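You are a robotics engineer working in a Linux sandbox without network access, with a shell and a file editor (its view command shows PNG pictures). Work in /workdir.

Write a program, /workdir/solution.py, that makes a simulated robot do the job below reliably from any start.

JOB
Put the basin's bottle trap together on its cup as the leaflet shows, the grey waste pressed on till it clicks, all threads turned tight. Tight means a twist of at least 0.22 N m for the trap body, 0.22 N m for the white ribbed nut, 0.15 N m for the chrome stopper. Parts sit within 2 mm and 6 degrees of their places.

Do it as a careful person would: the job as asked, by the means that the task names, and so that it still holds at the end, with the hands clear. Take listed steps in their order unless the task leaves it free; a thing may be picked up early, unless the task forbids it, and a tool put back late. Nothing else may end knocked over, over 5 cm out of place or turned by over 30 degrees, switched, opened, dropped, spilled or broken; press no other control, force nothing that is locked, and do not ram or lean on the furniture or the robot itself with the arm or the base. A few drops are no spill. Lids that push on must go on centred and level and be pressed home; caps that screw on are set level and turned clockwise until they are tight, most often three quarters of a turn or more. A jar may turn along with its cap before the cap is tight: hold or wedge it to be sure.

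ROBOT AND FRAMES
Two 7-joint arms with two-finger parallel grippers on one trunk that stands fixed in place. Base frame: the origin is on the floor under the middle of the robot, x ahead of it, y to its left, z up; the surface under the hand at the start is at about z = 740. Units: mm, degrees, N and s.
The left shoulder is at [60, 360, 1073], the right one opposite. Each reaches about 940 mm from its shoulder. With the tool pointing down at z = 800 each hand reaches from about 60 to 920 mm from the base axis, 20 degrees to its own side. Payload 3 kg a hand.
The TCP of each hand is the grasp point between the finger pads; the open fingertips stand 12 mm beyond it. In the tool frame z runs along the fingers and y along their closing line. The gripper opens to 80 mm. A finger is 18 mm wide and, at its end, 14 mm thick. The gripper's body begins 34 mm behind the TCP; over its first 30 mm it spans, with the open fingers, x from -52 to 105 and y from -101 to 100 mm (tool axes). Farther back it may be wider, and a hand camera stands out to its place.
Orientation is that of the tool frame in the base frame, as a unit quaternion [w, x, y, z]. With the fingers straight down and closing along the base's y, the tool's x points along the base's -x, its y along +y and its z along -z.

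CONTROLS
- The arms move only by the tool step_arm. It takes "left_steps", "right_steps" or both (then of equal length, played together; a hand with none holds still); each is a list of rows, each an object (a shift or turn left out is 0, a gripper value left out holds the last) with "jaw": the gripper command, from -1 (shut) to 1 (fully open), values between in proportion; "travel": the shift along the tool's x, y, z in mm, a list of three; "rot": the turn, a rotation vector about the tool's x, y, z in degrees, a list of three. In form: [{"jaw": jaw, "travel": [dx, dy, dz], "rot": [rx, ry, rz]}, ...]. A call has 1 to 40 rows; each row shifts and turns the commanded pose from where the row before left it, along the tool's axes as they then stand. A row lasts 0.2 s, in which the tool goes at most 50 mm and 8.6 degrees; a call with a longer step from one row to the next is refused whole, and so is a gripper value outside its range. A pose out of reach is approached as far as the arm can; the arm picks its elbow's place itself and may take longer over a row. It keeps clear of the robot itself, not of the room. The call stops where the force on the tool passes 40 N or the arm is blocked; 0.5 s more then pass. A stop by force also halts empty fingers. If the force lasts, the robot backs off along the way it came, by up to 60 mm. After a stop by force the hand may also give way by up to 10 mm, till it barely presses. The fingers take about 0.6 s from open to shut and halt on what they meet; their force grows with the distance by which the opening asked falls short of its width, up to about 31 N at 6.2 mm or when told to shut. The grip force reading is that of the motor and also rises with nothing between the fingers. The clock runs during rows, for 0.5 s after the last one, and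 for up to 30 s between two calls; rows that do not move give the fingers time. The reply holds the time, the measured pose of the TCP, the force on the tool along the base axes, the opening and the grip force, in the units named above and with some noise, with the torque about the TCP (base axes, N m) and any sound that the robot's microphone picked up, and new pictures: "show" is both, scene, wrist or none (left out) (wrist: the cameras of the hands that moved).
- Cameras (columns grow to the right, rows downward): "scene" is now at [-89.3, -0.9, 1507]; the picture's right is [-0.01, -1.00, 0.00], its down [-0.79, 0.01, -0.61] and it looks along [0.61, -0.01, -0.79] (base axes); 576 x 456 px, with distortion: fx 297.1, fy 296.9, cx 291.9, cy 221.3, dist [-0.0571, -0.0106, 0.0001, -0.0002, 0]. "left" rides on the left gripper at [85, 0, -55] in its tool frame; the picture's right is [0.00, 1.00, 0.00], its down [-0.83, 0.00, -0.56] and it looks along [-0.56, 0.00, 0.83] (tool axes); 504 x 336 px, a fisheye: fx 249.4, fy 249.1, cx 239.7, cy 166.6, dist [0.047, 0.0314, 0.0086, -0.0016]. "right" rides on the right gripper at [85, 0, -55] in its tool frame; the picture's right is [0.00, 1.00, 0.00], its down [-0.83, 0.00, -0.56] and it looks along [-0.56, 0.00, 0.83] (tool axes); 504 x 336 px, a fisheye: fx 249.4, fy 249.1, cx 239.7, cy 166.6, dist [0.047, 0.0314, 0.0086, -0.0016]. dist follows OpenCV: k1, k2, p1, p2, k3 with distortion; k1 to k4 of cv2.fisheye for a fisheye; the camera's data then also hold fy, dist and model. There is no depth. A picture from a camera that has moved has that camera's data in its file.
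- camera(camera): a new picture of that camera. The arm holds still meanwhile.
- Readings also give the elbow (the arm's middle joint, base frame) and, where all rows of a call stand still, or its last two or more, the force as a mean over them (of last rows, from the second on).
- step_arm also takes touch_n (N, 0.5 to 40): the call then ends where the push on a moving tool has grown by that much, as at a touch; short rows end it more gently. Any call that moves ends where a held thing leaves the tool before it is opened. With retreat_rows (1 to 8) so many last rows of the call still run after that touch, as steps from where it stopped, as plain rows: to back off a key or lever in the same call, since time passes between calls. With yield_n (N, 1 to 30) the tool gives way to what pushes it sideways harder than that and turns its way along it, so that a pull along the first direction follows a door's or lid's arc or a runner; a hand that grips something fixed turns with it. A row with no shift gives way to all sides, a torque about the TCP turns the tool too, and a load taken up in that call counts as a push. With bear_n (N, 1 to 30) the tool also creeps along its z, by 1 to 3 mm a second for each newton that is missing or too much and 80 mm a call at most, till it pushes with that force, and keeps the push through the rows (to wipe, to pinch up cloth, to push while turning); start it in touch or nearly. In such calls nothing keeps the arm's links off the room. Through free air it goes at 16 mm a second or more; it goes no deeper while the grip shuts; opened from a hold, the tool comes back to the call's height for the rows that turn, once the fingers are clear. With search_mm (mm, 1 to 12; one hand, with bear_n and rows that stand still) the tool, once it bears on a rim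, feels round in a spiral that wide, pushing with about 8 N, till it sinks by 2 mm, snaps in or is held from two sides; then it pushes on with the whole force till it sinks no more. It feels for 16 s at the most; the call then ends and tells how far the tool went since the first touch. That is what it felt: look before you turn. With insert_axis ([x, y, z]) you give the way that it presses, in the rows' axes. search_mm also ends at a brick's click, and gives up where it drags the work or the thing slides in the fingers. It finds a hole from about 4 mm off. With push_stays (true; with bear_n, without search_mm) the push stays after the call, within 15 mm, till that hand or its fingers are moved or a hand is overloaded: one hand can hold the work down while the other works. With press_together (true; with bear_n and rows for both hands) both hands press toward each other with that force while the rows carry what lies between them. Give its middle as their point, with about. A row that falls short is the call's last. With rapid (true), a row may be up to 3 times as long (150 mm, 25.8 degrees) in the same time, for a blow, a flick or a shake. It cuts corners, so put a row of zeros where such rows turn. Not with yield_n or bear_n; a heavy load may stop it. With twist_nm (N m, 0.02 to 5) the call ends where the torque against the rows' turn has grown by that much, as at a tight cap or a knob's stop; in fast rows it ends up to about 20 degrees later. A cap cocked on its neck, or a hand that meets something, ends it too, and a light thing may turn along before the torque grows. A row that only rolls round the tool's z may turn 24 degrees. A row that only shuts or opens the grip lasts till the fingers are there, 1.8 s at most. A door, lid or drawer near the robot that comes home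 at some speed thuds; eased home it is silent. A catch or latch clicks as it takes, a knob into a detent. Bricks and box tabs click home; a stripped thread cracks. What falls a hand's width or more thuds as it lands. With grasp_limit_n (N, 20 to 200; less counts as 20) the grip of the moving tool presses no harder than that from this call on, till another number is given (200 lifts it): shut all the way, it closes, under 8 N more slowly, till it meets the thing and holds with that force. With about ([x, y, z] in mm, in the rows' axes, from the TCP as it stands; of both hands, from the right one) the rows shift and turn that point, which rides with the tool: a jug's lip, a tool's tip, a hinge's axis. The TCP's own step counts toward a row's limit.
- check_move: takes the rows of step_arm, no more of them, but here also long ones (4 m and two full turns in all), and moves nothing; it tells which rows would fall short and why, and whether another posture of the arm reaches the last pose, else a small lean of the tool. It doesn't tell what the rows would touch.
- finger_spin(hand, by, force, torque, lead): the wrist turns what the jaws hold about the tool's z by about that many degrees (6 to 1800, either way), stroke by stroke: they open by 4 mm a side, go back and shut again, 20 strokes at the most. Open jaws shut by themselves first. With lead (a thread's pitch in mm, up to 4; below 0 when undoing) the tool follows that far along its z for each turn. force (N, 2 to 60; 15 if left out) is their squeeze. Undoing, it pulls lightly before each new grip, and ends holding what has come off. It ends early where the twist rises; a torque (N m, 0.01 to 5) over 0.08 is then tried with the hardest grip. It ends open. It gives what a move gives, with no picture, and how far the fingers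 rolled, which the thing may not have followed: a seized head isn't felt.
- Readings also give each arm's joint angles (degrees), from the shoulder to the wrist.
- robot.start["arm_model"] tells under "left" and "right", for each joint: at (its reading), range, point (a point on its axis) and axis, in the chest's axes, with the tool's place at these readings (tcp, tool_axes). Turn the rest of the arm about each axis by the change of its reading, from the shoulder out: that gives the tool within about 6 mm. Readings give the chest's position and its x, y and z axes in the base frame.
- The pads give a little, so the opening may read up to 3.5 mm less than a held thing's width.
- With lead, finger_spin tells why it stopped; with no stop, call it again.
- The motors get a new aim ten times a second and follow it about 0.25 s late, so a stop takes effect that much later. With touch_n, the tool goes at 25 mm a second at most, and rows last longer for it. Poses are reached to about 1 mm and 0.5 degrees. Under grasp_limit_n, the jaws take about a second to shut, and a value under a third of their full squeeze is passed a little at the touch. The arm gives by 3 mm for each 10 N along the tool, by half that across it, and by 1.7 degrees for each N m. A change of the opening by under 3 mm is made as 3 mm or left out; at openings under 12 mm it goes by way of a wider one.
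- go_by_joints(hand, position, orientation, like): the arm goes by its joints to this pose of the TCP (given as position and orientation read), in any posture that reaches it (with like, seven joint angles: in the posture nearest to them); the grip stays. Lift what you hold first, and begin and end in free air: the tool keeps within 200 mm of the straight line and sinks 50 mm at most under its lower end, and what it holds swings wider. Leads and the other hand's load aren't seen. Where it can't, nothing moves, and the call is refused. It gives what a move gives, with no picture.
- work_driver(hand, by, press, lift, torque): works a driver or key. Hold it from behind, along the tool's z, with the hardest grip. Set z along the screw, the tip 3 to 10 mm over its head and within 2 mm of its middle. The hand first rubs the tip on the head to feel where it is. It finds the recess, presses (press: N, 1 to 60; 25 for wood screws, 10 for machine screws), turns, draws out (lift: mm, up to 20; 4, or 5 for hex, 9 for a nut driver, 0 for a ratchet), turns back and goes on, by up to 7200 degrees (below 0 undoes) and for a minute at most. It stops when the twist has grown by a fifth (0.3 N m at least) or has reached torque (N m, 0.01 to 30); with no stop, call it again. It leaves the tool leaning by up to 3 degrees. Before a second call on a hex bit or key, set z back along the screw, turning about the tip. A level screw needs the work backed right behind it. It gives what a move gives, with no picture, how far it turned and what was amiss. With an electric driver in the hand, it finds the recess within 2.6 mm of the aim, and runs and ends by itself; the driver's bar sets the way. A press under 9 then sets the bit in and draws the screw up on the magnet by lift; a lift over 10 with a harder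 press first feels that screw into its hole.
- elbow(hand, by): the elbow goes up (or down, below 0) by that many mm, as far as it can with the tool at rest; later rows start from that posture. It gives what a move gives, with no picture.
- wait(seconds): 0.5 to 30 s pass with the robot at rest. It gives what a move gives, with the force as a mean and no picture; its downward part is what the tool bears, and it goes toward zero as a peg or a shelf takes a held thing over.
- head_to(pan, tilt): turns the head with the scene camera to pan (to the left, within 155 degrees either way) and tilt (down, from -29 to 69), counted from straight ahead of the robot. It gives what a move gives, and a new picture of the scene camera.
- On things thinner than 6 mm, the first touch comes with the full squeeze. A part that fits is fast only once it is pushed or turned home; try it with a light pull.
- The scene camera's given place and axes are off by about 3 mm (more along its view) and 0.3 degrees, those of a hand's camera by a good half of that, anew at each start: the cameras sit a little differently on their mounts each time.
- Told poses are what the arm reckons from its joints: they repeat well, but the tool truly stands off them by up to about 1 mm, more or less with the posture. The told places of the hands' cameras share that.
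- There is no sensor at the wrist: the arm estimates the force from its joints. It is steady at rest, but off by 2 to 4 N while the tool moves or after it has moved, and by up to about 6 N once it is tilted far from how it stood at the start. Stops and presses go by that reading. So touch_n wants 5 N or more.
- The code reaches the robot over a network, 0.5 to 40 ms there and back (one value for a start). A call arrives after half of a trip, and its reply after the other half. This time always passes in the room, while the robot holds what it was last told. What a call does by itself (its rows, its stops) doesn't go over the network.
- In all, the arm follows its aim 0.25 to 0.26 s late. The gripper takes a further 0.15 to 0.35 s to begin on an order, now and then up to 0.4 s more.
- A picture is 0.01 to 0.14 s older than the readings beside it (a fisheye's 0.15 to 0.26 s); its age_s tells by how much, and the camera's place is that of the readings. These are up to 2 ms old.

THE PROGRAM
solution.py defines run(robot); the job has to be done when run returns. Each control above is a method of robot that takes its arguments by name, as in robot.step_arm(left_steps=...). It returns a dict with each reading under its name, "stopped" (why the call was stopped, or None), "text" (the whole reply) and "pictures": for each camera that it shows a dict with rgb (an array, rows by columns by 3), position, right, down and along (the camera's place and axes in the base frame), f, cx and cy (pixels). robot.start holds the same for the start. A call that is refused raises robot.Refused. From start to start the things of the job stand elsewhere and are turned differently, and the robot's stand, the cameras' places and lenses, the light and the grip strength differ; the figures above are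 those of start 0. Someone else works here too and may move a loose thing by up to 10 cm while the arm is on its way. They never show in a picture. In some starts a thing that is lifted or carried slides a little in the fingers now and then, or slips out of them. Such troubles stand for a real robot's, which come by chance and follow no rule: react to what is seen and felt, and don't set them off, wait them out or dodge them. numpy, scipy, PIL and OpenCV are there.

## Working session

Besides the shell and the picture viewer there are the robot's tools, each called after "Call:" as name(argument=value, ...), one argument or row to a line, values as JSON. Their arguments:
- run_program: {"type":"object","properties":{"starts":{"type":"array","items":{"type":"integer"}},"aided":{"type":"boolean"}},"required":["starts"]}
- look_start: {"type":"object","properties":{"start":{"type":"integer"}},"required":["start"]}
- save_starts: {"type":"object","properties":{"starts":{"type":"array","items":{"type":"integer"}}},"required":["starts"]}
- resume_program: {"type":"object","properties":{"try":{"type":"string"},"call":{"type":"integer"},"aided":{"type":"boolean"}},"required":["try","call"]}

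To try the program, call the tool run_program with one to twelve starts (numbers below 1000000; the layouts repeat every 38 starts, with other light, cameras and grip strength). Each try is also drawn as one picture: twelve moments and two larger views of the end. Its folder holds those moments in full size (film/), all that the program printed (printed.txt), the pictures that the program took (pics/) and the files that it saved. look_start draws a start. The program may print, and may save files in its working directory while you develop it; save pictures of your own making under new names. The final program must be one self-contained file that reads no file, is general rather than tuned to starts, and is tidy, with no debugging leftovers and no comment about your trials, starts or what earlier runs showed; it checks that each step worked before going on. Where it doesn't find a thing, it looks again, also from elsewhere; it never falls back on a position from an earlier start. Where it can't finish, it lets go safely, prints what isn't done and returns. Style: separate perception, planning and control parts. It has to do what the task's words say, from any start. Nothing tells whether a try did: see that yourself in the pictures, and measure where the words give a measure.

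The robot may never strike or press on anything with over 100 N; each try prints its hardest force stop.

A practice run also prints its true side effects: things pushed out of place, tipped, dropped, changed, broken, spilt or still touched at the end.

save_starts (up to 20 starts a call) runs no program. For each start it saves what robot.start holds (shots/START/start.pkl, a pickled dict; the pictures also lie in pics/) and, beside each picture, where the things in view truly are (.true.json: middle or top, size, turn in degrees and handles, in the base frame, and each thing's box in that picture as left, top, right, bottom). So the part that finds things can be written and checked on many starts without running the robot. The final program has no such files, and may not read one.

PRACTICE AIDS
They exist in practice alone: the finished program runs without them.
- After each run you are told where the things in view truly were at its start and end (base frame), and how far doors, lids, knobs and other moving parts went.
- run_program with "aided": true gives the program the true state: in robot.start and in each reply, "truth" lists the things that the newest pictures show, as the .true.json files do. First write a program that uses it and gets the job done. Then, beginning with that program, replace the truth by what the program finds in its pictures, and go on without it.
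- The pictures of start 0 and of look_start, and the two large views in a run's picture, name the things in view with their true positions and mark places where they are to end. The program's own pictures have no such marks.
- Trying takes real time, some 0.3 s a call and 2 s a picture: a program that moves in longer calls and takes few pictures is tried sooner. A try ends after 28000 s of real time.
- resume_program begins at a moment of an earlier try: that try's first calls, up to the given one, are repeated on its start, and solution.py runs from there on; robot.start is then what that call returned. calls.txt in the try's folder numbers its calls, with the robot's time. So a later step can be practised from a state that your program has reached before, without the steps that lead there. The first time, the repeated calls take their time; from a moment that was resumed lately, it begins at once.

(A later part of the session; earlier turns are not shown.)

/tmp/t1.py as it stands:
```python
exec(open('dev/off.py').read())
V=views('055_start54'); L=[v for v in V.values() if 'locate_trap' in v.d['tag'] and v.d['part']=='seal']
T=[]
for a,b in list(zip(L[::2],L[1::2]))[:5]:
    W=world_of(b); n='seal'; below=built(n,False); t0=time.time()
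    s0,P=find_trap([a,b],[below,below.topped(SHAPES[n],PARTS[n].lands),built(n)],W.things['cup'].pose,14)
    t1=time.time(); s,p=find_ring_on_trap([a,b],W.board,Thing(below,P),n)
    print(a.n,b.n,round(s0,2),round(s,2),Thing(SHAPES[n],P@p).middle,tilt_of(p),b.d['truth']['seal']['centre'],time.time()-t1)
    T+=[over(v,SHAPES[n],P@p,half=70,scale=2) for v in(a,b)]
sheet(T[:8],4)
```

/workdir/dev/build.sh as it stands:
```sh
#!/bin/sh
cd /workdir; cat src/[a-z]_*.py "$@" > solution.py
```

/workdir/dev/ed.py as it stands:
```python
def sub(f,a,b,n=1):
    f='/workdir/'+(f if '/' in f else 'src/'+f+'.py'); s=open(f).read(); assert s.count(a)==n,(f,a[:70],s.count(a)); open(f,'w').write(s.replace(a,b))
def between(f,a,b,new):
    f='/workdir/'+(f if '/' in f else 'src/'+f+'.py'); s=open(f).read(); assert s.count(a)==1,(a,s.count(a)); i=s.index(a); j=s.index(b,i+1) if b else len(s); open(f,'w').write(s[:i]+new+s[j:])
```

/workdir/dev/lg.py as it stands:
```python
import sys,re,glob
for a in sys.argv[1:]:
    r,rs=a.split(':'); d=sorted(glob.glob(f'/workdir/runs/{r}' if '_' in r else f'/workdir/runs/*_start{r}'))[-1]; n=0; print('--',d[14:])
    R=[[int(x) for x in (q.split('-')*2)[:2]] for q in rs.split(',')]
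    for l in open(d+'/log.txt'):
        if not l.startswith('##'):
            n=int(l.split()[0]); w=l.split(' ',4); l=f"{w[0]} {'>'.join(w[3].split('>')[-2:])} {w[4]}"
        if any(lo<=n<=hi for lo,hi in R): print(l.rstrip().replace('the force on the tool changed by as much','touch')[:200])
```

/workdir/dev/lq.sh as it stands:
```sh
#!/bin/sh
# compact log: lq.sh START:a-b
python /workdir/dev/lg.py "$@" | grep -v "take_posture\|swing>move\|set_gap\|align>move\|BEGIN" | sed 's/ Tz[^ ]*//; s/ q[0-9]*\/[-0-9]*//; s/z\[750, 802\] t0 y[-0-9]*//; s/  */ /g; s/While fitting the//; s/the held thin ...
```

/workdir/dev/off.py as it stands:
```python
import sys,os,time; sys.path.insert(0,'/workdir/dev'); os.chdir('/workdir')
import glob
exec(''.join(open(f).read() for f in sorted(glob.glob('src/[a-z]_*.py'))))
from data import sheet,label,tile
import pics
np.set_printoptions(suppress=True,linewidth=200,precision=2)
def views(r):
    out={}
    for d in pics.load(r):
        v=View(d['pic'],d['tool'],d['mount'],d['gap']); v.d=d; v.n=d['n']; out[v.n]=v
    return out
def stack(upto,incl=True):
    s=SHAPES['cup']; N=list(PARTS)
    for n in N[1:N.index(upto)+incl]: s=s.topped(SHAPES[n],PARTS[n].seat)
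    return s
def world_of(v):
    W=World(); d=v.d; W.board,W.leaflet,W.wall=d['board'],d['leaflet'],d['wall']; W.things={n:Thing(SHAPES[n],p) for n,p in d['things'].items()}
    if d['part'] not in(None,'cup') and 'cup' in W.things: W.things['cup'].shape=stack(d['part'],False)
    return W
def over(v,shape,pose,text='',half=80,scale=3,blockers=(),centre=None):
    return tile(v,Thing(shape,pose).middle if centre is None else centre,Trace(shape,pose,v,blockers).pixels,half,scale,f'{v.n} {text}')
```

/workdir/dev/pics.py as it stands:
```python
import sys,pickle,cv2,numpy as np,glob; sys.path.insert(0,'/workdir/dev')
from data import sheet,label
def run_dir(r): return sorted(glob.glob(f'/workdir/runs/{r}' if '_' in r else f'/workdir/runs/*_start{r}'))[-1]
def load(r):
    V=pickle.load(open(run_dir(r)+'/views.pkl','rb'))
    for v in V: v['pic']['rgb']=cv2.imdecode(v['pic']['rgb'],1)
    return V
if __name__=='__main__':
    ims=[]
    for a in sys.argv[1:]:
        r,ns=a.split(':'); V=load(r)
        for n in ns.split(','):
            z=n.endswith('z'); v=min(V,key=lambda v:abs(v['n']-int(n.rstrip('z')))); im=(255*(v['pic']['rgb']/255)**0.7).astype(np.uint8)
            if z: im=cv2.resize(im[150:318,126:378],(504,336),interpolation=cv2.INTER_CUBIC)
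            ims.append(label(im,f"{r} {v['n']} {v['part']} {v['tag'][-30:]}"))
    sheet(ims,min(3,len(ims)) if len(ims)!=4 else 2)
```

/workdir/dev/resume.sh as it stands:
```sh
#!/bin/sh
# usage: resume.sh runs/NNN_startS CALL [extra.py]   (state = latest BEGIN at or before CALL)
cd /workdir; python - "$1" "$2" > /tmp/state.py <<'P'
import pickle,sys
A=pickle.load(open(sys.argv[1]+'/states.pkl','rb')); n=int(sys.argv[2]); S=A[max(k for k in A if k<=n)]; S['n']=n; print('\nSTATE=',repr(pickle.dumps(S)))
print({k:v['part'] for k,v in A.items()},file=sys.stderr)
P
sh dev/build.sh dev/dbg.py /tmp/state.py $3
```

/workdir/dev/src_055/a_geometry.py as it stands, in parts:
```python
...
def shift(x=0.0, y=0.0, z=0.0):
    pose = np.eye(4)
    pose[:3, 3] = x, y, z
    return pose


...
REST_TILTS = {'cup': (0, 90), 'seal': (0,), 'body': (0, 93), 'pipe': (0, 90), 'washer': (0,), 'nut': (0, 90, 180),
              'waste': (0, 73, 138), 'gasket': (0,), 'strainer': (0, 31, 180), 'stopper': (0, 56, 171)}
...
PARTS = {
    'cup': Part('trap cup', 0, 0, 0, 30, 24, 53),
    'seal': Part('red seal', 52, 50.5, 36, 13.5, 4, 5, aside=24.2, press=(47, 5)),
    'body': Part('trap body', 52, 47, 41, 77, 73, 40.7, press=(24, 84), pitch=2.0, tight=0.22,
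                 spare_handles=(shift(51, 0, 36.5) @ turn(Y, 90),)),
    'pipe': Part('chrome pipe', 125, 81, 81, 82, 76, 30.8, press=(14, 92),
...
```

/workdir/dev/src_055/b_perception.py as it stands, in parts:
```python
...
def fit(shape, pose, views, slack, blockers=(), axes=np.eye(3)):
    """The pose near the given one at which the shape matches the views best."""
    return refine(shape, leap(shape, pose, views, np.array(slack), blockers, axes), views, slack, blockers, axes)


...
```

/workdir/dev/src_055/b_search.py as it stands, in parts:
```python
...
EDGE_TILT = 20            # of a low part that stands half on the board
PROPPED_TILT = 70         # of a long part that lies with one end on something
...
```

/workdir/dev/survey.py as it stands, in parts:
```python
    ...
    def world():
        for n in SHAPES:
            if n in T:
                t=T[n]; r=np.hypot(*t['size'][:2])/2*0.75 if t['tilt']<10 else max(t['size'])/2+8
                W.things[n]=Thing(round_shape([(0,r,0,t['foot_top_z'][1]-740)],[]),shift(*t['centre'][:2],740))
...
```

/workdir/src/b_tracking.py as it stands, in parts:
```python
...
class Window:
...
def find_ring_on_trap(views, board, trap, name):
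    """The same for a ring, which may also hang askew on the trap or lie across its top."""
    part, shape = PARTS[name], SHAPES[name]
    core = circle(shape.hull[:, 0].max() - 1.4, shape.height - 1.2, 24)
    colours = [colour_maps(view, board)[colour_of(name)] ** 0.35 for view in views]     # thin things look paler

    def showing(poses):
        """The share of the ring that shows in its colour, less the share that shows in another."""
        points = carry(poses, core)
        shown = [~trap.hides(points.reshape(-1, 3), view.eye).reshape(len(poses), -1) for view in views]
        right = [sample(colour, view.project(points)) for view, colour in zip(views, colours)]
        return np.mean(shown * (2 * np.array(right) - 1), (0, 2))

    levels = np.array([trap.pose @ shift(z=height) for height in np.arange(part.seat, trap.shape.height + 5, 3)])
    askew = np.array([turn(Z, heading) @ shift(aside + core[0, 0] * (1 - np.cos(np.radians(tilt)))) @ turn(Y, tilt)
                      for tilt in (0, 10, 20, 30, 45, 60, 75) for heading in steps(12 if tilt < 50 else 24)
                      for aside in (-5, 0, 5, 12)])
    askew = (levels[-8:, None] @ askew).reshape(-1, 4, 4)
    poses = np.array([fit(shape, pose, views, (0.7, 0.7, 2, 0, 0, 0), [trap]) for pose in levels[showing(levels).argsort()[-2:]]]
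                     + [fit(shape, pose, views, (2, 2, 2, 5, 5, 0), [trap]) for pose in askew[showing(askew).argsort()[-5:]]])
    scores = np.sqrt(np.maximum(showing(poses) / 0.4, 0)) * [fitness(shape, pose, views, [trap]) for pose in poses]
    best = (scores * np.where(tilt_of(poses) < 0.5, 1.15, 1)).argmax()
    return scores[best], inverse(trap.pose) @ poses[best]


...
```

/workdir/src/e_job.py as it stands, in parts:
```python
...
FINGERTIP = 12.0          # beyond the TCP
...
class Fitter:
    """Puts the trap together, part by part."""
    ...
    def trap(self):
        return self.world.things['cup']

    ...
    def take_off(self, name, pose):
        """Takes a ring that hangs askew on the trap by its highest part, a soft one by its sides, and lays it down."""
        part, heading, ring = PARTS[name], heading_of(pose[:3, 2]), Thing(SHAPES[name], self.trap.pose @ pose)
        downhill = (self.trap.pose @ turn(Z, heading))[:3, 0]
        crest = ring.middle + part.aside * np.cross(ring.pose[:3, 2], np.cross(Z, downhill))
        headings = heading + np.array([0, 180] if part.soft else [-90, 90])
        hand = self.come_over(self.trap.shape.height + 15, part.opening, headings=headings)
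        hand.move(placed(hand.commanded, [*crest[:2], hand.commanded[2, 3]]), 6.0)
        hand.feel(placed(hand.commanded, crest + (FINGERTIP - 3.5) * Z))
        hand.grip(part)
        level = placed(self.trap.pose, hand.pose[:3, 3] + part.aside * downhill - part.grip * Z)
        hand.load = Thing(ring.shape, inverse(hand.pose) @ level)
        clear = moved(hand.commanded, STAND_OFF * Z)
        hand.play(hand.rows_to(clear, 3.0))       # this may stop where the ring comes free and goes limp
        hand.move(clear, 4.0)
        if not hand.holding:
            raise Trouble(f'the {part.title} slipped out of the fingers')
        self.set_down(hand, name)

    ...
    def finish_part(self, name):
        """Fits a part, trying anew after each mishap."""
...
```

Call:
resume_program(
  try="055_start54",
  call=98,
  aided=true,
)

```text
start 54: the program ran to its end; ended at 377 s after 106 calls; force stops 0; side effects: none; picture: runs/056_start54/film.png
truly, at the start (base frame, mm): trap cup middle [667.0, 2.0, 776.0], turned 153.0 degrees; red seal middle [593.0, 211.0, 760.0], turned -80.0 degrees; chrome pipe middle [872.0, 10.0, 786.0], turned 47.0 degrees; blue washer middle [573.0, 80.0, 754.0], turned -71.0 degrees; black gasket middle [802.0, -168.0, 761.0], turned -80.0 degrees; chrome strainer middle [616.0, 436.0, 746.0], turned 12.0 degrees; trap body middle [830.0, 163.0, 772.0], turned 10.0 degrees; white ribbed nut middle [698.0, 305.0, 761.0], turned -178.0 degrees; grey waste middle [550.0, -46.0, 770.0], turned -76.0 degrees; chrome stopper middle [856.0, -250.0, 752.0], turned 32.0 degrees; trap parts board middle [688.0, 76.0, 749.0], turned -80.0 degrees
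truly, at the end (base frame, mm): trap cup middle [673.0, -7.0, 776.0], turned 154.0 degrees; red seal middle [674.0, -8.0, 789.0], turned -159.0 degrees; chrome pipe middle [872.0, 10.0, 786.0], turned 47.0 degrees; blue washer middle [573.0, 80.0, 754.0], turned -71.0 degrees; black gasket middle [802.0, -168.0, 761.0], turned -80.0 degrees; chrome strainer middle [616.0, 436.0, 746.0], turned 12.0 degrees; trap body middle [830.0, 163.0, 772.0], turned 10.0 degrees; white ribbed nut middle [698.0, 305.0, 761.0], turned -178.0 degrees; grey waste middle [550.0, -46.0, 770.0], turned -76.0 degrees; chrome stopper middle [856.0, -250.0, 752.0], turned 32.0 degrees; trap parts board middle [688.0, 76.0, 749.0], turned -80.0 degrees; trap leaflet middle [1073.0, 101.0, 873.0], turned -83.0 degrees
123 While fitting the red seal: the red seal does not go home.
140 While fitting the red seal: the red seal no longer lies as it did.
204 The trap is put together.
calls 204 pictures 17 cpu 10
```

```bash
cd /workdir && sh dev/lq.sh 056_start54:102-204 | grep -v convey | head -70; python dev/pics.py 056_start54:131,133,140
```

```text
-- 056_start54
102 look_at>look r [675.8 -5.8 879.2] F[-1.2 -0.1 0.2] g16.0/0 |seal [669, 0] z[781, 818] t27 y-40 |cup [671, -6] 
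## find_trap 0.64 at[671.5 -5.1] d[ 0.1 -0.1] yaw -174
## inspect seal 0.95 [ 1.7 -5.3 11.3] 27.2
106 come_over>align r [670.9 -5.2 829.3] F[-2.4 -0.2 0.6] g16.0/0
108 come_over>align r [671.1 -4.7 829.2] F[-1.6 0.1 1.7] g16.0/0
## aligned 1 [-0.36 0.38] [0.6 0.1]
109 take_off>move r [677.8 -18.1 829.5] F[-1.5 1.6 0.9] g16.0/0
110 take_off>feel r [677.8 -18.4 819.3] F[-0.7 0.2 1.1] g16.0/0
112 seat>take_off r [677.4 -18.3 874.2] F[-0.1 0.0 -0.3] g5.8/17
113 take_off>move r [677.4 -18.3 873.9] F[0.0 0.1 -0.3] g5.8/17
120 rise>move r [748.7 -91.4 783.5] F[-2.1 -1.0 0.3] g5.8/17
121 press>feel r [749.1 -90.8 762.6] F[-1.7 1.3 1.6] g5.0/15 STOP touch
123 take_off>set_down r [748.9 -90.8 817.5] F[-1.4 0.3 0.3] g16.0/0
##  red seal: the red seal does not go home.
124 free_hand>feel r [749.0 -91.2 872.8] F[-2.0 -1.1 0.2] g16.0/0
131 look_at>look l [726.3 -65.3 850.7] F[-0.5 0.0 0.0] g80.0/0 |seal [750, -68] z[750, 755] t0 y-69 |cup [671, -6] 
133 look_at>look l [750.6 -43.5 850.4] F[-0.3 0.2 0.4] g80.0/0 |seal [750, -68] z[750, 755] t0 y-69 |cup [671, -6] 
## study_part 0.83 at[750.4 -66.9 752.5] tilt 0
140 pick>look r [730.5 -80.6 818.6] F[-1.6 -1.0 0.0] g16.2/0 |seal [748, -46] z[750, 755] t0 y-69 |cup [671, -6] 
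##  red seal: the red seal no longer lies as it did.
141 free_hand>feel r [730.2 -80.9 873.8] F[0.1 -1.1 -0.4] g16.2/0
148 look_at>look l [727.3 -65.4 851.2] F[0.5 -0.4 0.3] g80.0/0 |seal [748, -46] z[750, 755] t0 y-69 |cup [671, -6] 
150 look_at>look l [752.2 -43.1 851.6] F[0.0 -1.0 0.9] g80.0/0 |seal [748, -46] z[750, 755] t0 y-69 |cup [671, -6] 
## study_part 0.82 at[749.1 -45.4 752.5] tilt 0
154 pick>look l [741.8 -21.7 818.5] F[0.2 -0.1 0.4] g16.0/0 |seal [748, -46] z[750, 755] t0 y-69 |cup [671, -6] 
155 pick>move l [741.7 -22.0 798.9] F[-0.1 -1.6 0.7] g16.0/0
156 pick>feel l [742.0 -21.7 763.7] F[0.1 0.1 0.1] g16.0/0
158 pick>look l [741.8 -21.3 820.3] F[-0.7 -0.3 0.2] g5.0/17 |seal [749, -46] z[806, 811] t0 y-68 |cup [671, -6] 
## find_load d[-0.8 -0.2 0. ] at[ -0.1 -24.4 13.8] lean 0.0 fit 0.81
165 take_aim>look l [707.5 -41.9 834.2] F[-0.7 -0.3 1.2] g5.0/17 |seal [684, -49] z[820, 825] t0 y-159 |cup [671, -6] 
## find_load d[-0. 0. 0.] at[ -0.1 -24.4 13.8] lean 0.0 fit 0.78
## find_top 0.43 at[671.8 -5.3] d[ 0.4 -0.2]
166 take_aim>move l [694.7 1.8 834.5] F[-0.2 -1.0 -0.2] g5.0/17
168 bring_over>align l [695.1 1.3 818.5] F[-0.9 -1.0 1.1] g5.0/17
170 bring_over>align l [694.9 1.3 818.1] F[-0.4 -0.8 0.1] g5.0/18
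172 bring_over>align l [695.4 2.0 818.4] F[-0.7 -0.5 0.1] g5.0/17
174 bring_over>align l [695.3 1.5 818.3] F[0.0 -0.5 -0.2] g5.0/17
## aligned 3 [ 0.07 -0.1 ] [0.2 0.3]
175 press>feel l [695.5 1.5 814.5] F[-0.3 -0.3 1.5] g5.0/18 STOP touch
## landed seal 0.3 [ 0.2 -0.1]
176 lower>look l [695.5 1.5 814.5] F[-0.3 -0.3 1.5] g5.0/17 |seal [672, -6] z[801, 806] t0 y-159 |cup [671, -6] 
## slant [-0.1 0.2 -0.3] [-0.7 0.3]
178 rise>move l [694.7 1.3 869.2] F[0.2 -0.4 -0.8] g16.0/0
180 look_at>look l [669.9 0.1 882.6] F[-0.3 -0.4 -0.4] g16.0/0 |seal [672, -6] z[801, 806] t0 y-159 |cup [671, -6] 
182 look_at>look l [676.8 -3.4 882.4] F[0.0 0.0 0.1] g16.0/0 |seal [672, -6] z[801, 806] t0 y-159 |cup [671, -6] 
## find_trap 0.71 at[671.9 -5.4] d[ 0.1 -0.1] yaw 120
## inspect seal 1.12 [ 0.3 -0.3 15.3] 0.0
187 come_over>align l [671.7 -5.6 821.2] F[-0.2 -0.1 1.0] g37.0/0
## aligned 0 [-0.23 -0.22] [0. 0.]
188 press>feel l [672.7 -6.4 814.6] F[0.3 -0.3 2.7] g37.0/0 STOP touch
## press seal 37 11.6
189 press_down>move l [671.7 -5.5 829.6] F[0.1 -0.2 -0.7] g37.0/0
191 look_at>look l [677.8 -3.0 883.0] F[-1.9 -0.9 0.6] g37.0/0 |seal [673, -7] z[797, 802] t0 y-159 |cup [672, -7] 
193 look_at>look l [661.7 14.4 880.3] F[-0.8 -0.9 0.8] g37.0/0 |seal [673, -7] z[797, 802] t0 y-159 |cup [672, -7] 
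## find_trap 0.78 at[673.1 -5.9] d[ 1.1 -0.5] yaw 87
## inspect seal 1.27 [-0.4 -0.7 11.3] 0.0
198 come_over>align l [672.9 -6.0 816.9] F[-1.2 -0.3 1.9] g47.0/0
## aligned 0 [-0.15 -0.11] [0. 0.]
199 press>feel l [674.3 -6.4 803.5] F[-0.2 0.3 4.3] g47.2/1 STOP touch
## press seal 47 0.5
200 press_down>move l [673.1 -5.4 825.8] F[-0.1 -0.7 1.3] g47.0/0
202 look_at>look l [676.0 -1.4 878.7] F[0.0 -0.6 1.4] g47.0/0 |seal [674, -8] z[786, 791] t0 y-159 |cup [673, -7] 
204 look_at>look l [677.2 -9.5 879.0] F[-0.1 -0.8 0.9] g47.0/0 |seal [674, -8] z[786, 791] t0 y-159 |cup [673, -7] 
## find_trap 0.71 at[674. -6.5] d[ 0.9 -0.6] yaw 138
## inspect seal 0.74 [-0.7 0.2 0.2] 0.0
## The trap is put together.
```

```bash
cd /workdir && cat > /tmp/x2.py <<'P'

def _work(F):
    F.world.things.pop('seal',None); F.finish_part('seal')
Fitter.work=_work
Fitter.withdraw=lambda F:None
P
sh dev/resume.sh runs/055_start54 122 /tmp/x2.py 2>/dev/null
```

```text
(no output)
```

Call:
resume_program(
  try="055_start54",
  call=122,
  aided=true,
)

```text
start 54: the program ran to its end; ended at 1331 s after 466 calls; force stops 0; side effects: none; picture: runs/057_start54/film.png
truly, at the start (base frame, mm): trap cup middle [667.0, 2.0, 776.0], turned 153.0 degrees; red seal middle [593.0, 211.0, 760.0], turned -80.0 degrees; chrome pipe middle [872.0, 10.0, 786.0], turned 47.0 degrees; blue washer middle [573.0, 80.0, 754.0], turned -71.0 degrees; black gasket middle [802.0, -168.0, 761.0], turned -80.0 degrees; chrome strainer middle [616.0, 436.0, 746.0], turned 12.0 degrees; trap body middle [830.0, 163.0, 772.0], turned 10.0 degrees; white ribbed nut middle [698.0, 305.0, 761.0], turned -178.0 degrees; grey waste middle [550.0, -46.0, 770.0], turned -76.0 degrees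; chrome stopper middle [856.0, -250.0, 752.0], turned 32.0 degrees; trap parts board middle [688.0, 76.0, 749.0], turned -80.0 degrees
truly, at the end (base frame, mm): trap cup middle [673.0, -11.0, 776.0], turned 152.0 degrees; red seal middle [663.0, 18.0, 778.0], turned 16.0 degrees; chrome pipe middle [872.0, 10.0, 786.0], turned 47.0 degrees; blue washer middle [573.0, 80.0, 754.0], turned -71.0 degrees; black gasket middle [802.0, -168.0, 761.0], turned -80.0 degrees; chrome strainer middle [616.0, 436.0, 746.0], turned 12.0 degrees; trap body middle [830.0, 163.0, 772.0], turned 10.0 degrees; white ribbed nut middle [698.0, 305.0, 761.0], turned -178.0 degrees; grey waste middle [550.0, -46.0, 770.0], turned -76.0 degrees; chrome stopper middle [856.0, -250.0, 752.0], turned 32.0 degrees; trap parts board middle [688.0, 76.0, 749.0], turned -80.0 degrees
truly, parts that move: entrance handle turns from 0 (shut) to 35 (open) degrees: -0 at the start, -0 to -0 on the way, -0 at the end
160 While fitting the red seal: the red seal is nowhere to be seen.
176 While fitting the red seal: the fingers shut to 0 mm on the red seal.
217 While fitting the red seal: the red seal is nowhere to be seen.
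259 While fitting the red seal: the red seal is nowhere to be seen.
303 While fitting the red seal: the red seal is nowhere to be seen.
345 While fitting the red seal: the red seal is nowhere to be seen.
381 While fitting the red seal: the red seal is nowhere to be seen.
423 While fitting the red seal: the red seal is nowhere to be seen.
467 While fitting the red seal: the red seal is nowhere to be seen.
509 While fitting the red seal: the red seal is nowhere to be seen.
545 While fitting the red seal: the red seal is nowhere to be seen.
587 While fitting the red seal: the red seal is nowhere to be seen.
588 Stopped, because the red seal could not be fitted. Not fitted: trap cup, red seal, trap body, chrome pipe, blue washer, white ribbed nut, grey waste, black gasket, chrome strainer, chrome stopper.
calls 588 pictures 178 cpu 305
```

```bash
cd /workdir && sh dev/lq.sh 057_start54:122-165 | grep -v convey | head -30
```

```text
-- 057_start54
124 look_at>look r [682.6 -22.2 877.0] F[-1.6 -0.7 0.2] g68.5/0 |seal [664, 16] z[749, 818] t76 y-12 |cup [671, -6] 
126 look_at>look r [674.2 -1.9 879.1] F[-0.6 -1.5 -1.5] g68.5/0 |seal [664, 16] z[749, 818] t76 y-12 |cup [671, -6] 
## find_trap 0.66 at[670.9 -5.3] d[-0.4 0. ] yaw 132
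## inspect seal 0.29 [17.9 -5.3 -1.5] 74.8
128 look_at>look r [826.6 -178.0 964.5] F[-0.7 0.3 0.4] g68.5/0 |seal [664, 16] z[749, 818] t76 y-12 |cup [671, -6] 
130 look_at>look r [644.4 -210.0 964.4] F[-2.0 0.3 0.1] g68.5/0 |seal [664, 16] z[749, 818] t76 y-12 |cup [671, -6] 
132 look_at>look r [612.5 -28.2 964.3] F[-2.2 -0.5 0.6] g68.5/0 |seal [664, 16] z[749, 818] t76 y-12 |cup [671, -6] 
134 look_at>look r [756.9 -2.4 966.9] F[-2.7 -0.7 0.0] g68.5/0 |seal [664, 16] z[749, 818] t76 y-12 |cup [671, -6] 
139 look_at>look l [696.3 174.6 964.3] F[-1.0 -0.7 1.1] g80.0/0 |seal [664, 16] z[749, 818] t76 y-12 |cup [671, -6] 
141 look_at>look l [551.1 149.0 967.1] F[-0.3 -0.5 0.6] g80.0/0 |seal [664, 16] z[749, 818] t76 y-12 |cup [671, -6] 
143 look_at>look l [518.8 331.3 967.0] F[-0.9 0.2 1.0] g80.0/0 |seal [664, 16] z[749, 818] t76 y-12 |cup [671, -6] 
145 look_at>look l [664.0 356.8 964.3] F[0.1 -1.0 0.6] g80.0/0 |seal [664, 16] z[749, 818] t76 y-12 |cup [671, -6] 
147 look_at>look l [876.9 392.4 966.7] F[0.6 0.1 0.3] g80.0/0 |seal [664, 16] z[749, 818] t76 y-12 |cup [671, -6] 
149 look_at>look l [844.6 574.1 967.4] F[0.9 -1.4 0.5] g80.0/0 |seal [664, 16] z[749, 818] t76 y-12 |cup [671, -6] 
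151 look_at>look l [699.2 548.6 964.6] F[0.0 -0.8 1.3] g80.0/0 |seal [664, 16] z[749, 818] t76 y-12 |cup [671, -6] 
153 look_at>look l [517.2 516.6 964.1] F[-0.7 -0.7 0.4] g80.0/0 |seal [664, 16] z[749, 818] t76 y-12 |cup [671, -6] 
158 look_at>look r [838.2 -249.9 853.5] F[-1.6 0.1 -0.1] g79.5/0 |seal [664, 16] z[749, 818] t76 y-12 |cup [671, -6] 
160 look_at>look r [839.3 -234.8 852.9] F[0.0 -1.2 -1.2] g79.5/0 |seal [664, 16] z[749, 818] t76 y-12 |cup [671, -6] 
## study_part 0.13 at[ 881.5 -196.9 776.2] tilt 93
##  red seal: the red seal is nowhere to be seen.
161 free_hand>feel r [828.7 -228.5 906.3] F[0.1 0.0 -1.0] g79.5/0
```

```bash
cd /workdir && sh dev/lq.sh 057_start54:162-184 | grep -v convey | head -30; grep "inspect seal\|study_part" runs/057_start54/log.txt | cut -c1-70 | head -30; grep -n "^SEEN\|^CLEAR\|^SURE" src/*.py; python dev/pics.py 057_start54:124z,126z,163z,165z,180z,182z
```

```text
-- 057_start54
166 look_at>look l [660.8 13.3 877.1] F[0.2 0.2 0.3] g80.0/0 |seal [664, 16] z[749, 818] t76 y-12 |cup [671, -6] 
168 look_at>look l [675.9 -3.8 879.4] F[-0.9 -0.8 0.5] g80.0/0 |seal [664, 16] z[749, 818] t76 y-12 |cup [671, -6] 
## find_trap 0.62 at[671.7 -5.8] d[ 0.8 -0.6] yaw 114
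## inspect seal 0.4 [22.7 -1.4 -0.1] 78.9
173 come_over>align l [671.9 -5.5 828.7] F[-0.6 -1.4 1.3] g16.2/0
## aligned 0 [0.18 0.3 ] [0. 0.]
174 take_off>move l [664.7 13.3 829.1] F[-0.9 -1.4 0.9] g16.2/0
175 take_off>feel l [664.6 13.5 818.7] F[-1.0 -1.0 1.6] g16.2/0
##  red seal: the fingers shut to 0 mm on the red seal.
178 free_hand>feel l [664.5 13.6 874.1] F[-1.0 -0.1 -0.2] g16.0/0
180 look_at>look l [676.6 -4.5 879.3] F[-0.6 -0.9 0.0] g16.0/0 |seal [663, 18] z[742, 813] t90 y16 |cup [673, -11] 
182 look_at>look l [662.4 12.8 876.7] F[0.1 -0.6 0.5] g16.0/0 |seal [663, 18] z[742, 813] t90 y16 |cup [673, -11] 
## find_trap 0.74 at[673.4 -9.9] d[ 1.7 -4.1] yaw 78
## inspect seal 0.0 [-0.3 0.5 -3.4] 0.0
##    inspect seal 0.29 [17.9 -5.3 -1.5] 74.8
## study_part 0.13 at[ 881.5 -196.9  776.2] tilt 93
##    inspect seal 0.4 [22.7 -1.4 -0.1] 78.9
##    inspect seal 0.0 [-0.3  0.5 -3.4] 0.0
## study_part 0.14 at[515.8 -96.5 771.2] tilt 75
##    inspect seal 0.0 [ 0.1  0.1 -1.9] 0.0
## study_part 0.14 at[622.  438.3 742.5] tilt 0
##    inspect seal 0.09 [-17.3 -19.   -3.4] 82.2
## study_part 0.15 at[ 803.  -167.7  760.5] tilt 0
##    inspect seal 0.0 [-0.3  0.2 -2.6] 0.0
## study_part 0.11 at[ 854.  -251.1  750.2] tilt 23
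##    inspect seal 0.0 [-0.1  0.1 -2.4] 0.0
## study_part 0.15 at[559.6 -95.1 773.1] tilt 57
##    inspect seal 0.0 [ 0.1  0.3 -2.2] 0.0
## study_part 0.14 at[619.4 437.6 742.5] tilt 0
##    inspect seal 0.0 [-0.4 -0.  14.4] 0.0
## study_part 0.16 at[ 802.8 -167.8  760.5] tilt 0
##    inspect seal 0.14 [-24.9   0.9  -0.8] 78.5
## study_part 0.11 at[ 857.8 -251.1  750.5] tilt 26
##    inspect seal 0.06 [ 19.4 -17.5  -1. ] 79.6
## study_part 0.14 at[698.  299.6 760.5] tilt 0
##    inspect seal 0.0 [ 0.1  0.2 -1.6] 0.0
## study_part 0.14 at[619.7 437.6 742.5] tilt 0
src/b_search.py:3:SEEN, CLEAR = 0.2, 0.35   # the least scores at which a loose part is believed, and the trap or a part on it
src/b_search.py:4:SURE = 0.5                # the score under which a loose part is studied further
```

```bash
cd /workdir && python dev/pics.py 057_start54:124z,126z,166z,168z,180z,182z
```

```text
(no output)
```

View /workdir/v.png

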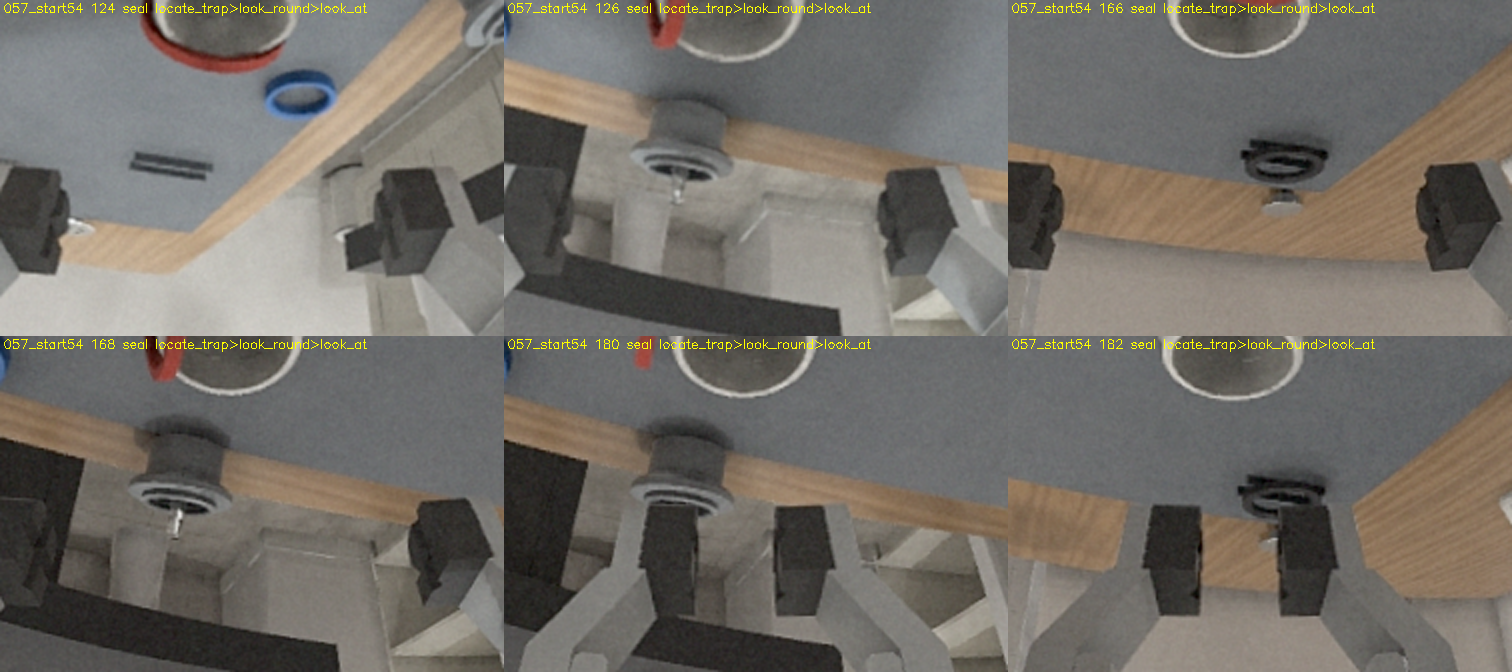

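```bash
cd /workdir && export OMP_NUM_THREADS=1 OPENBLAS_NUM_THREADS=1 && sed -i "s/055_start54/057_start54/" /tmp/t1.py && python /tmp/t1.py;  sed -n '/^175 /,/^177 /p' runs/057_start54/log.txt | cut -c1-200
```

```text
124 126 0.66 0.29 [661.72  13.73 785.11] 74.75752472418611 [664.0, 16.0, 783.0] 0.1696007251739502
166 168 0.62 0.4 [662.78  17.75 786.42] 78.93539596153158 [664.0, 16.0, 783.0] 0.15973424911499023
180 182 0.74 0.0 [672.85 -10.03 785.13] 0.0 [663.0, 18.0, 778.0] 0.16263341903686523
222 224 0.73 0.0 [672.53  -9.48 786.55] 1.2074182697257333e-06 [663.0, 18.0, 778.0] 0.17396020889282227
264 266 0.73 0.09 [668.35  18.27 782.98] 82.1705980685978 [663.0, 18.0, 778.0] 0.17017126083374023
175 341s seal _work><lambda>>seat>take_off>feel l [664.6 13.5 818.7] F[-1.0 -1.0 1.6] Tz0.12 g16.2/0 q91/-127
176 342s seal _work><lambda>>seat>take_off>grip>set_gap l [664.6 13.6 818.9] F[-0.8 -0.6 0.8] Tz0.05 g0.0/13 q91/-127
## While fitting the red seal: the fingers shut to 0 mm on the red seal.
177 343s seal _work>free_hands>free_hand>let_go>set_gap l [664.6 13.6 818.9] F[-0.8 -0.6 0.8] Tz0.04 g16.0/0 q91/-127
```

View /workdir/v.png

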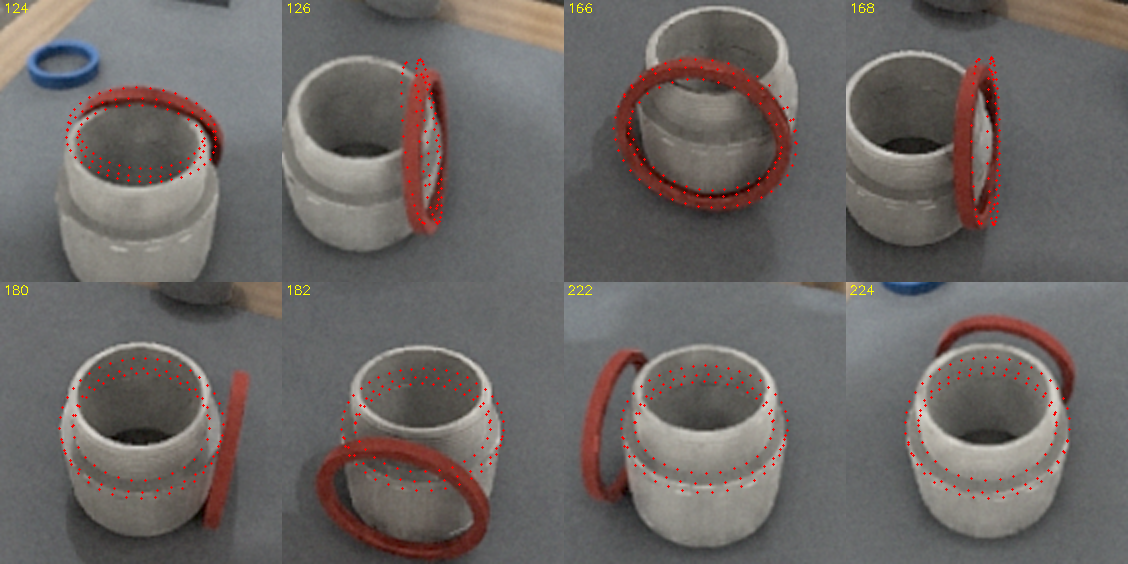

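```bash
cd /workdir && sed -n 1,99p src/b_search.py; sed -n 46,82p src/c_plans.py; grep -n "^def fit" -A42 src/b_perception.py
```

```text
SEEN, CLEAR = 0.2, 0.35   # the least scores at which a loose part is believed, and the trap or a part on it
SURE = 0.5                # the score under which a loose part is studied further
DIRECTIONS = 8
LOOSE = np.array([3, 3, 4, 8, 8, 8])     # how far a rough pose may be off
EDGE_TILT = 20            # of a low part that stands half on the board
PROPPED_TILT = 70         # of a long part that lies with one end on something
# Brightness, warmth and greenness beside the board's (as logarithms): the lowest and highest usual values.
COLOURS = {'pale': ((0.45, 0.08, 0), (2, 0.2, 0.04)), 'grey': ((-0.2, 0.03, 0), (0.5, 0.08, 0.02)),
           'red': ((-0.6, 0.75, -0.6), (0.2, 1.5, -0.28)), 'blue': ((-0.9, -1.3, -0.08), (0.2, -0.6, 0.05)),
           'black': ((-2, 0, -0.03), (-0.65, 0.15, 0.03))}
PART_COLOURS = {'waste': 'grey', 'seal': 'red', 'washer': 'blue', 'gasket': 'black'}
MIRRORS = ('pipe', 'stopper')     # much of their chrome shows the colour of what they stand on


def edge_maps(image):
    """For each direction: how clear an edge that runs that way is at each pixel."""
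    across, down = (cv2.Sobel(image, -1, *order, scale=1 / 8) for order in ((1, 0), (0, 1)))
    add = np.ones((1, 3), np.float32)
    first, second = cv2.transform(down * down - across * across, add), cv2.transform(-2 * across * down, add)
    size = np.hypot(first, second) + 1e-6
    clear = clearness(np.sqrt(size) / (cv2.transform(image, add / 3) + 25))
    maps = [clear * np.maximum((first * np.cos(angle) + second * np.sin(angle)) / size, 0) ** 2
            for angle in np.radians(steps(DIRECTIONS)).astype(np.float32)]
    return np.array([edges - cv2.blur(edges, (11, 11)) for edges in maps])


def direction_of(ways):
    """The edge map that goes with each way (to the right and down in the picture)."""
    return np.round(np.arctan2(ways[:, 1], ways[:, 0]) / np.pi * DIRECTIONS).astype(int) % DIRECTIONS


def balanced(ways):
    """Weights for stretches of edge, such that long straight runs count for less."""
    lengths, directions = norm(ways), direction_of(ways)
    return lengths / np.sqrt(np.bincount(directions, lengths)[directions] + 1e-6)


def colour_maps(view, board):
    """How like each of the parts' colours each pixel is."""
    pixels = view.project(plan_grid(board, BOARD_HALF - 10, 12))
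    shown = view.shows(pixels) & (pixels[..., 1] < 0.7 * view.size[1])
    if shown.sum() < 12:
        return np.full((len(COLOURS),) + view.tone.shape[:2], 0.5, np.float32)
    mix = np.array([[1 / 3, 1 / 3, 1 / 3], [1, 0, -1], [-0.5, 1, -0.5]], np.float32)
    colour = cv2.transform(view.tone - np.median(sample(view.tone, pixels)[shown], 0), mix)
    return np.array([np.exp(-(((colour - np.clip(colour, *usual)) / [0.35, 0.12, 0.12]) ** 2).sum(-1))
                     for usual in COLOURS.values()], np.float32)


def colour_of(name):
    return list(COLOURS).index(PART_COLOURS.get(name, 'pale'))


def view_worth(view, points, pixels):
    """How well a view shows each point: from above, from near, and clear of the fingers."""
    sight = view.eye - points
    clear = view.shows(pixels) & (pixels[..., 1] < 0.7 * view.size[1])
    return (clear * 250 ** 2 * sight[..., 2] ** 4 / (sight ** 2).sum(-1) ** 3).astype(np.float32)


def grounded(name, ways):
    """Poses of a part by (heading, tilt, roll), with its middle over the origin and its lowest point at 0."""
    shape = SHAPES[name]
    poses = [turn(Z, heading) @ turn(Y, tilt) @ turn(Z, roll) @ shift(*-shape.middle) for heading, tilt, roll in ways]
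    return [moved(pose, -carry(pose, shape.hull)[:, 2].min() * Z) for pose in poses]


def usual_poses(name):
    """The ways in which a part mostly lies."""
    shape, ways = SHAPES[name], []
    for tilt in REST_TILTS[name] + (EDGE_TILT if shape.height < 60 else PROPPED_TILT,):
        lying = tilt % 180 > 0
        headings = steps(max(int(shape.reach * 0.6), 18) if lying or name == 'body' else 1)
        ways += itertools.product(headings, [tilt], (-90, 90) if name == 'body' and lying else (0,))
    return grounded(name, ways)


def all_poses(name):
    """Poses of a part that are spread evenly over all the ways it can be turned."""
    return grounded(name, [(heading, tilt, roll) for tilt in range(0, 181, 18)
                           for heading in steps(1 + int(19 * np.sin(np.radians(tilt))))
                           for roll in steps(15 if name == 'body' else 1)])


class Survey:
    """The edges and colours that some views agree on, in a stack of plans over an area of the table."""

    CELL = np.array([2.0, 2.0, 5.0])
    BORDER = 32

    def __init__(self, views, world, frame, half):
        self.world, self.frame = world, moved(frame, (TABLE_Z - frame[2, 3]) * Z)
        grid = plan_grid(self.frame, np.add(half, self.BORDER * self.CELL[0]), self.CELL[0])
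        self.spots = grid[self.BORDER:-self.BORDER, self.BORDER:-self.BORDER]
        self.colours = {view: colour_maps(view, world.board) for view in views}
        self.plans = []
        for level in np.arange(0, 125, self.CELL[2]):
        total = np.where(reached & (room > 10), costs[batch] + strain + kinematics.strain(waiting), np.inf)
        for best in np.argsort(total)[:np.isfinite(total).sum()]:
            tool = tools[batch[best]]
            if all(unlikeness(tool, other) > apart for other in given):
                given.append(tool)
                yield Plan(total[best], tool, waiting[best])


def restings(name, grips, opening, give=0):
    """For each grip: the best pose in which to set the part on a floor at height 0, and what that costs."""
    shape, balls = SHAPES[name], hand_balls(opening)
    poses, costs = np.zeros(grips.shape), np.full(len(grips), np.inf)
    for tilt, roll in itertools.product(REST_TILTS[name], (-90, 90) if name == 'body' else steps(36)):
        pose = turn(Y, tilt) @ turn(Z, roll) @ shift(*-shape.middle)
        pose = moved(pose, -carry(pose, shape.hull)[:, 2].min() * Z)
        tools = pose @ grips
        cost = tilt / 3 + awkwardness(tools) + np.where(lean_of(tools) < MOST_LEAN + give, 0, np.inf)
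        cost[cost < costs] += grazing(altitude, tools[cost < costs], balls, give)
        poses[cost < costs], costs = pose, np.minimum(cost, costs)
    return poses, costs


@functools.cache
def grip_choices(name):
    """The ways to grip a part, and what each costs in further handling.

    A straight grip is best. Any other serves to set the part down more upright or more freely.
    """
    part = PARTS[name]
    slanted = [shift(y=part.aside) @ turn(Y, slant) @ shift(z=part.grip - part.pivot) @ TOOL_DOWN
               for slant in np.arange(-180, 180, 7.5)]
    grips = np.array([handle @ turn(Z, heading) @ grip for handle in (shift(z=part.pivot), *part.spare_handles)
                      for heading in steps(36) for grip in slanted])
    grips = grips[np.min([room_of(SHAPES[name].distance, grips @ shift(z=-back), hand_balls(part.opening))
                          for back in (0, 15, 35)], 0) > 0.5]
    costs = restings(name, grips, part.opening)[1] + REGRIP_COST * (lean_of(grips) > 1)
    return grips[np.isfinite(costs)], costs[np.isfinite(costs)]
236:def fit(shape, pose, views, slack, blockers=(), axes=np.eye(3)):
237-    """The pose near the given one at which the shape matches the views best."""
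238-    return refine(shape, leap(shape, pose, views, np.array(slack), blockers, axes), views, slack, blockers, axes)
239-
240-
241-def find_mount(picture):
242-    """Where a hand's camera truly sits on the tool, from how it sees the open fingers."""
243-    view = View(picture)
244-    view.camera = CAMERA_MOUNT
245-    trace = Trace(Pads(), np.eye(4), view)
246-    grid = np.stack(np.meshgrid(*[np.arange(-7, 7.1, 0.5)] * 2, np.arange(-4, 4.1, 2)), -1).reshape(-1, 3)
247-    offsets = grid @ CAMERA_MOUNT[:3, :3].T
248-    pixels = view.project(trace.points + offsets[:, None])
249-    darker = sample(view.tone, pixels - 1.5 * trace.normals) - sample(view.tone, pixels + 1.5 * trace.normals)
250-    rough = shift(*offsets[np.clip(darker.mean(-1), -0.5, 0.5).sum(1).argmax()])
251-    return inverse(refine(Pads(), rough, [view], (9, 9, 9, 0, 0, 0), reaches=(2, 2, 1.5, 1.5))) @ CAMERA_MOUNT
```

```bash
cd /workdir && export OMP_NUM_THREADS=1 OPENBLAS_NUM_THREADS=1 && PYTHONPATH=dev python - <<'P'
from ed import sub, between
sub('b_search',"""    for tilt in REST_TILTS[name] + (EDGE_TILT if shape.height < 60 else PROPPED_TILT,):
""","""    for tilt in REST_TILTS[name] + (EDGE_TILT if shape.height < 60 else PROPPED_TILT,) + (90,) * PARTS[name].ring:
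""")
between('b_tracking',"    askew = (levels[-8:, None] @ askew)","    scores = np.sqrt(","""    askew = np.vstack([trap.pose @ shift(z=trap.shape.height - depth) @ askew for depth in range(-2, 26, 3)])
    poses = np.array([fit(shape, pose, views, (0.7, 0.7, 2, 0, 0, 0), [trap]) for pose in levels[showing(levels).argsort()[-2:]]]
                     + [fit(shape, pose, views, (2, 2, 2, 5, 5, 0), [trap]) for pose in askew[showing(askew).argsort()[-7:]]])
""")
sub('e_job',"crest + (FINGERTIP - 3.5) * Z","crest + (FINGERTIP - 5) * Z")
P
sed -n 196,235p src/b_perception.py; python /tmp/t1.py; cat dev/t_rep.py
```

```text
def leap(shape, pose, views, slack, blockers=(), axes=np.eye(3), reach=10):
    """Of many poses within the slack, about the one whose outline lies on the most edges."""
    shown = traces(shape, pose, views, blockers)
    if not shown:
        return pose
    slopes = np.hstack([trace.slopes(Thing(shape, pose).middle, axes) for trace in shown]).astype(np.float32)
    clear = np.vstack([trace.edges_across(reach)[1] * trace.lengths[:, None] for trace in shown]).astype(np.float32)
    chance = np.random.default_rng(0)
    leaders = np.zeros((1, 6))
    for spread, blur in ((0.8, 3.0), (0.35, 2.3), (0.15, 1.8)):
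        tries = np.vstack([leaders, chance.choice(leaders, 800) + chance.normal(0, spread, (800, 6)) * slack])
        columns = (tries.astype(np.float32) @ slopes + reach) * 2
        rows = np.broadcast_to(np.arange(len(clear), dtype=np.float32), columns.shape)
        score = cv2.remap(cv2.GaussianBlur(clear, (0, 1), blur), columns, rows, cv2.INTER_LINEAR).sum(1)
        score *= 1 - 0.03 * ((tries / np.maximum(slack, 1e-3)) ** 2).sum(1)
        leaders = tries[np.argsort(-score)[:12]]
    return nudged(shape, pose, leaders[0], axes)


def refine(shape, pose, views, slack, blockers=(), axes=np.eye(3), reaches=(2.5, 2, 1.5, 1.5)):
    """Fits the pose to the nearest edges in the views.

    `slack` tells how far the first pose may be off: mm along and degrees about each of the `axes`.
    """
    change = np.zeros(6)
    stiffness = np.diag(1 / np.maximum(slack, 1e-3) ** 2)
    for reach in reaches:
        matrix, vector = stiffness.copy(), -stiffness @ change
        for trace in traces(shape, pose, views, blockers):
            offsets, clear = trace.nearest_edges(reach)
            slopes = trace.slopes(Thing(shape, pose).middle, axes)
            weights = clear * trace.lengths / 8 / (1 + (2 * offsets / reach) ** 2)
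            matrix += slopes * weights @ slopes.T
            vector += slopes * weights @ offsets
        step = np.linalg.solve(matrix, vector)
        change += step
        pose = nudged(shape, pose, step, axes)
    return pose


124 126 0.66 0.29 [661.72  13.73 785.11] 74.75752472418611 [664.0, 16.0, 783.0] 0.2412426471710205
166 168 0.62 0.87 [664.77  15.86 783.17] 76.25070121393746 [664.0, 16.0, 783.0] 0.22385168075561523
180 182 0.74 0.0 [672.85 -10.03 785.13] 0.0 [663.0, 18.0, 778.0] 0.20426177978515625
222 224 0.73 0.53 [662.42  20.2  779.08] 83.88207957024711 [663.0, 18.0, 778.0] 0.20616817474365234
264 266 0.73 0.41 [661.12  20.88 776.42] 87.02307674443463 [663.0, 18.0, 778.0] 0.20088839530944824
import sys; sys.argv=sys.argv[:1]
exec(open('/workdir/dev/t_sim.py').read())
def from_view(r,n,q4,q7):
    V=views(r); v=V[n]; A=pickle.load(open(pics.run_dir(r)+'/states.pkl','rb')); S=A[max(k for k in A if k<=n)]
    R=rig_at(S); W=R.world; W.things=world_of(v).things
    h=R.hands[v.d['side']=='right']; name=v.d['part']
    seeds=np.array([[a,15,b,q4,0,55,q7] for a in(-40,0,40) for b in (-40,-20,0,20,40)],float)
    J,ok=h.kinematics.solve(np.tile(v.d['tool'],(len(seeds),1,1)),seeds,rounds=8); J,ok=h.kinematics.solve(np.tile(v.d['tool'],(len(seeds),1,1)),J,rounds=8)
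    h.joints=J[np.argmin(abs(J[:,3]-q4)+abs(J[:,6]-q7)+1e3*~ok)]; h.pose=v.d['tool']; h.parked=False; h.gap=v.d['gap']; print(h.joints)
    if v.d['load'] is not None: h.load=Thing(SHAPES[name],v.d['load']); h.gripped=PARTS[name]
    W.idle_arm=R.other(h).bulk()
    return R,W,h,name
```

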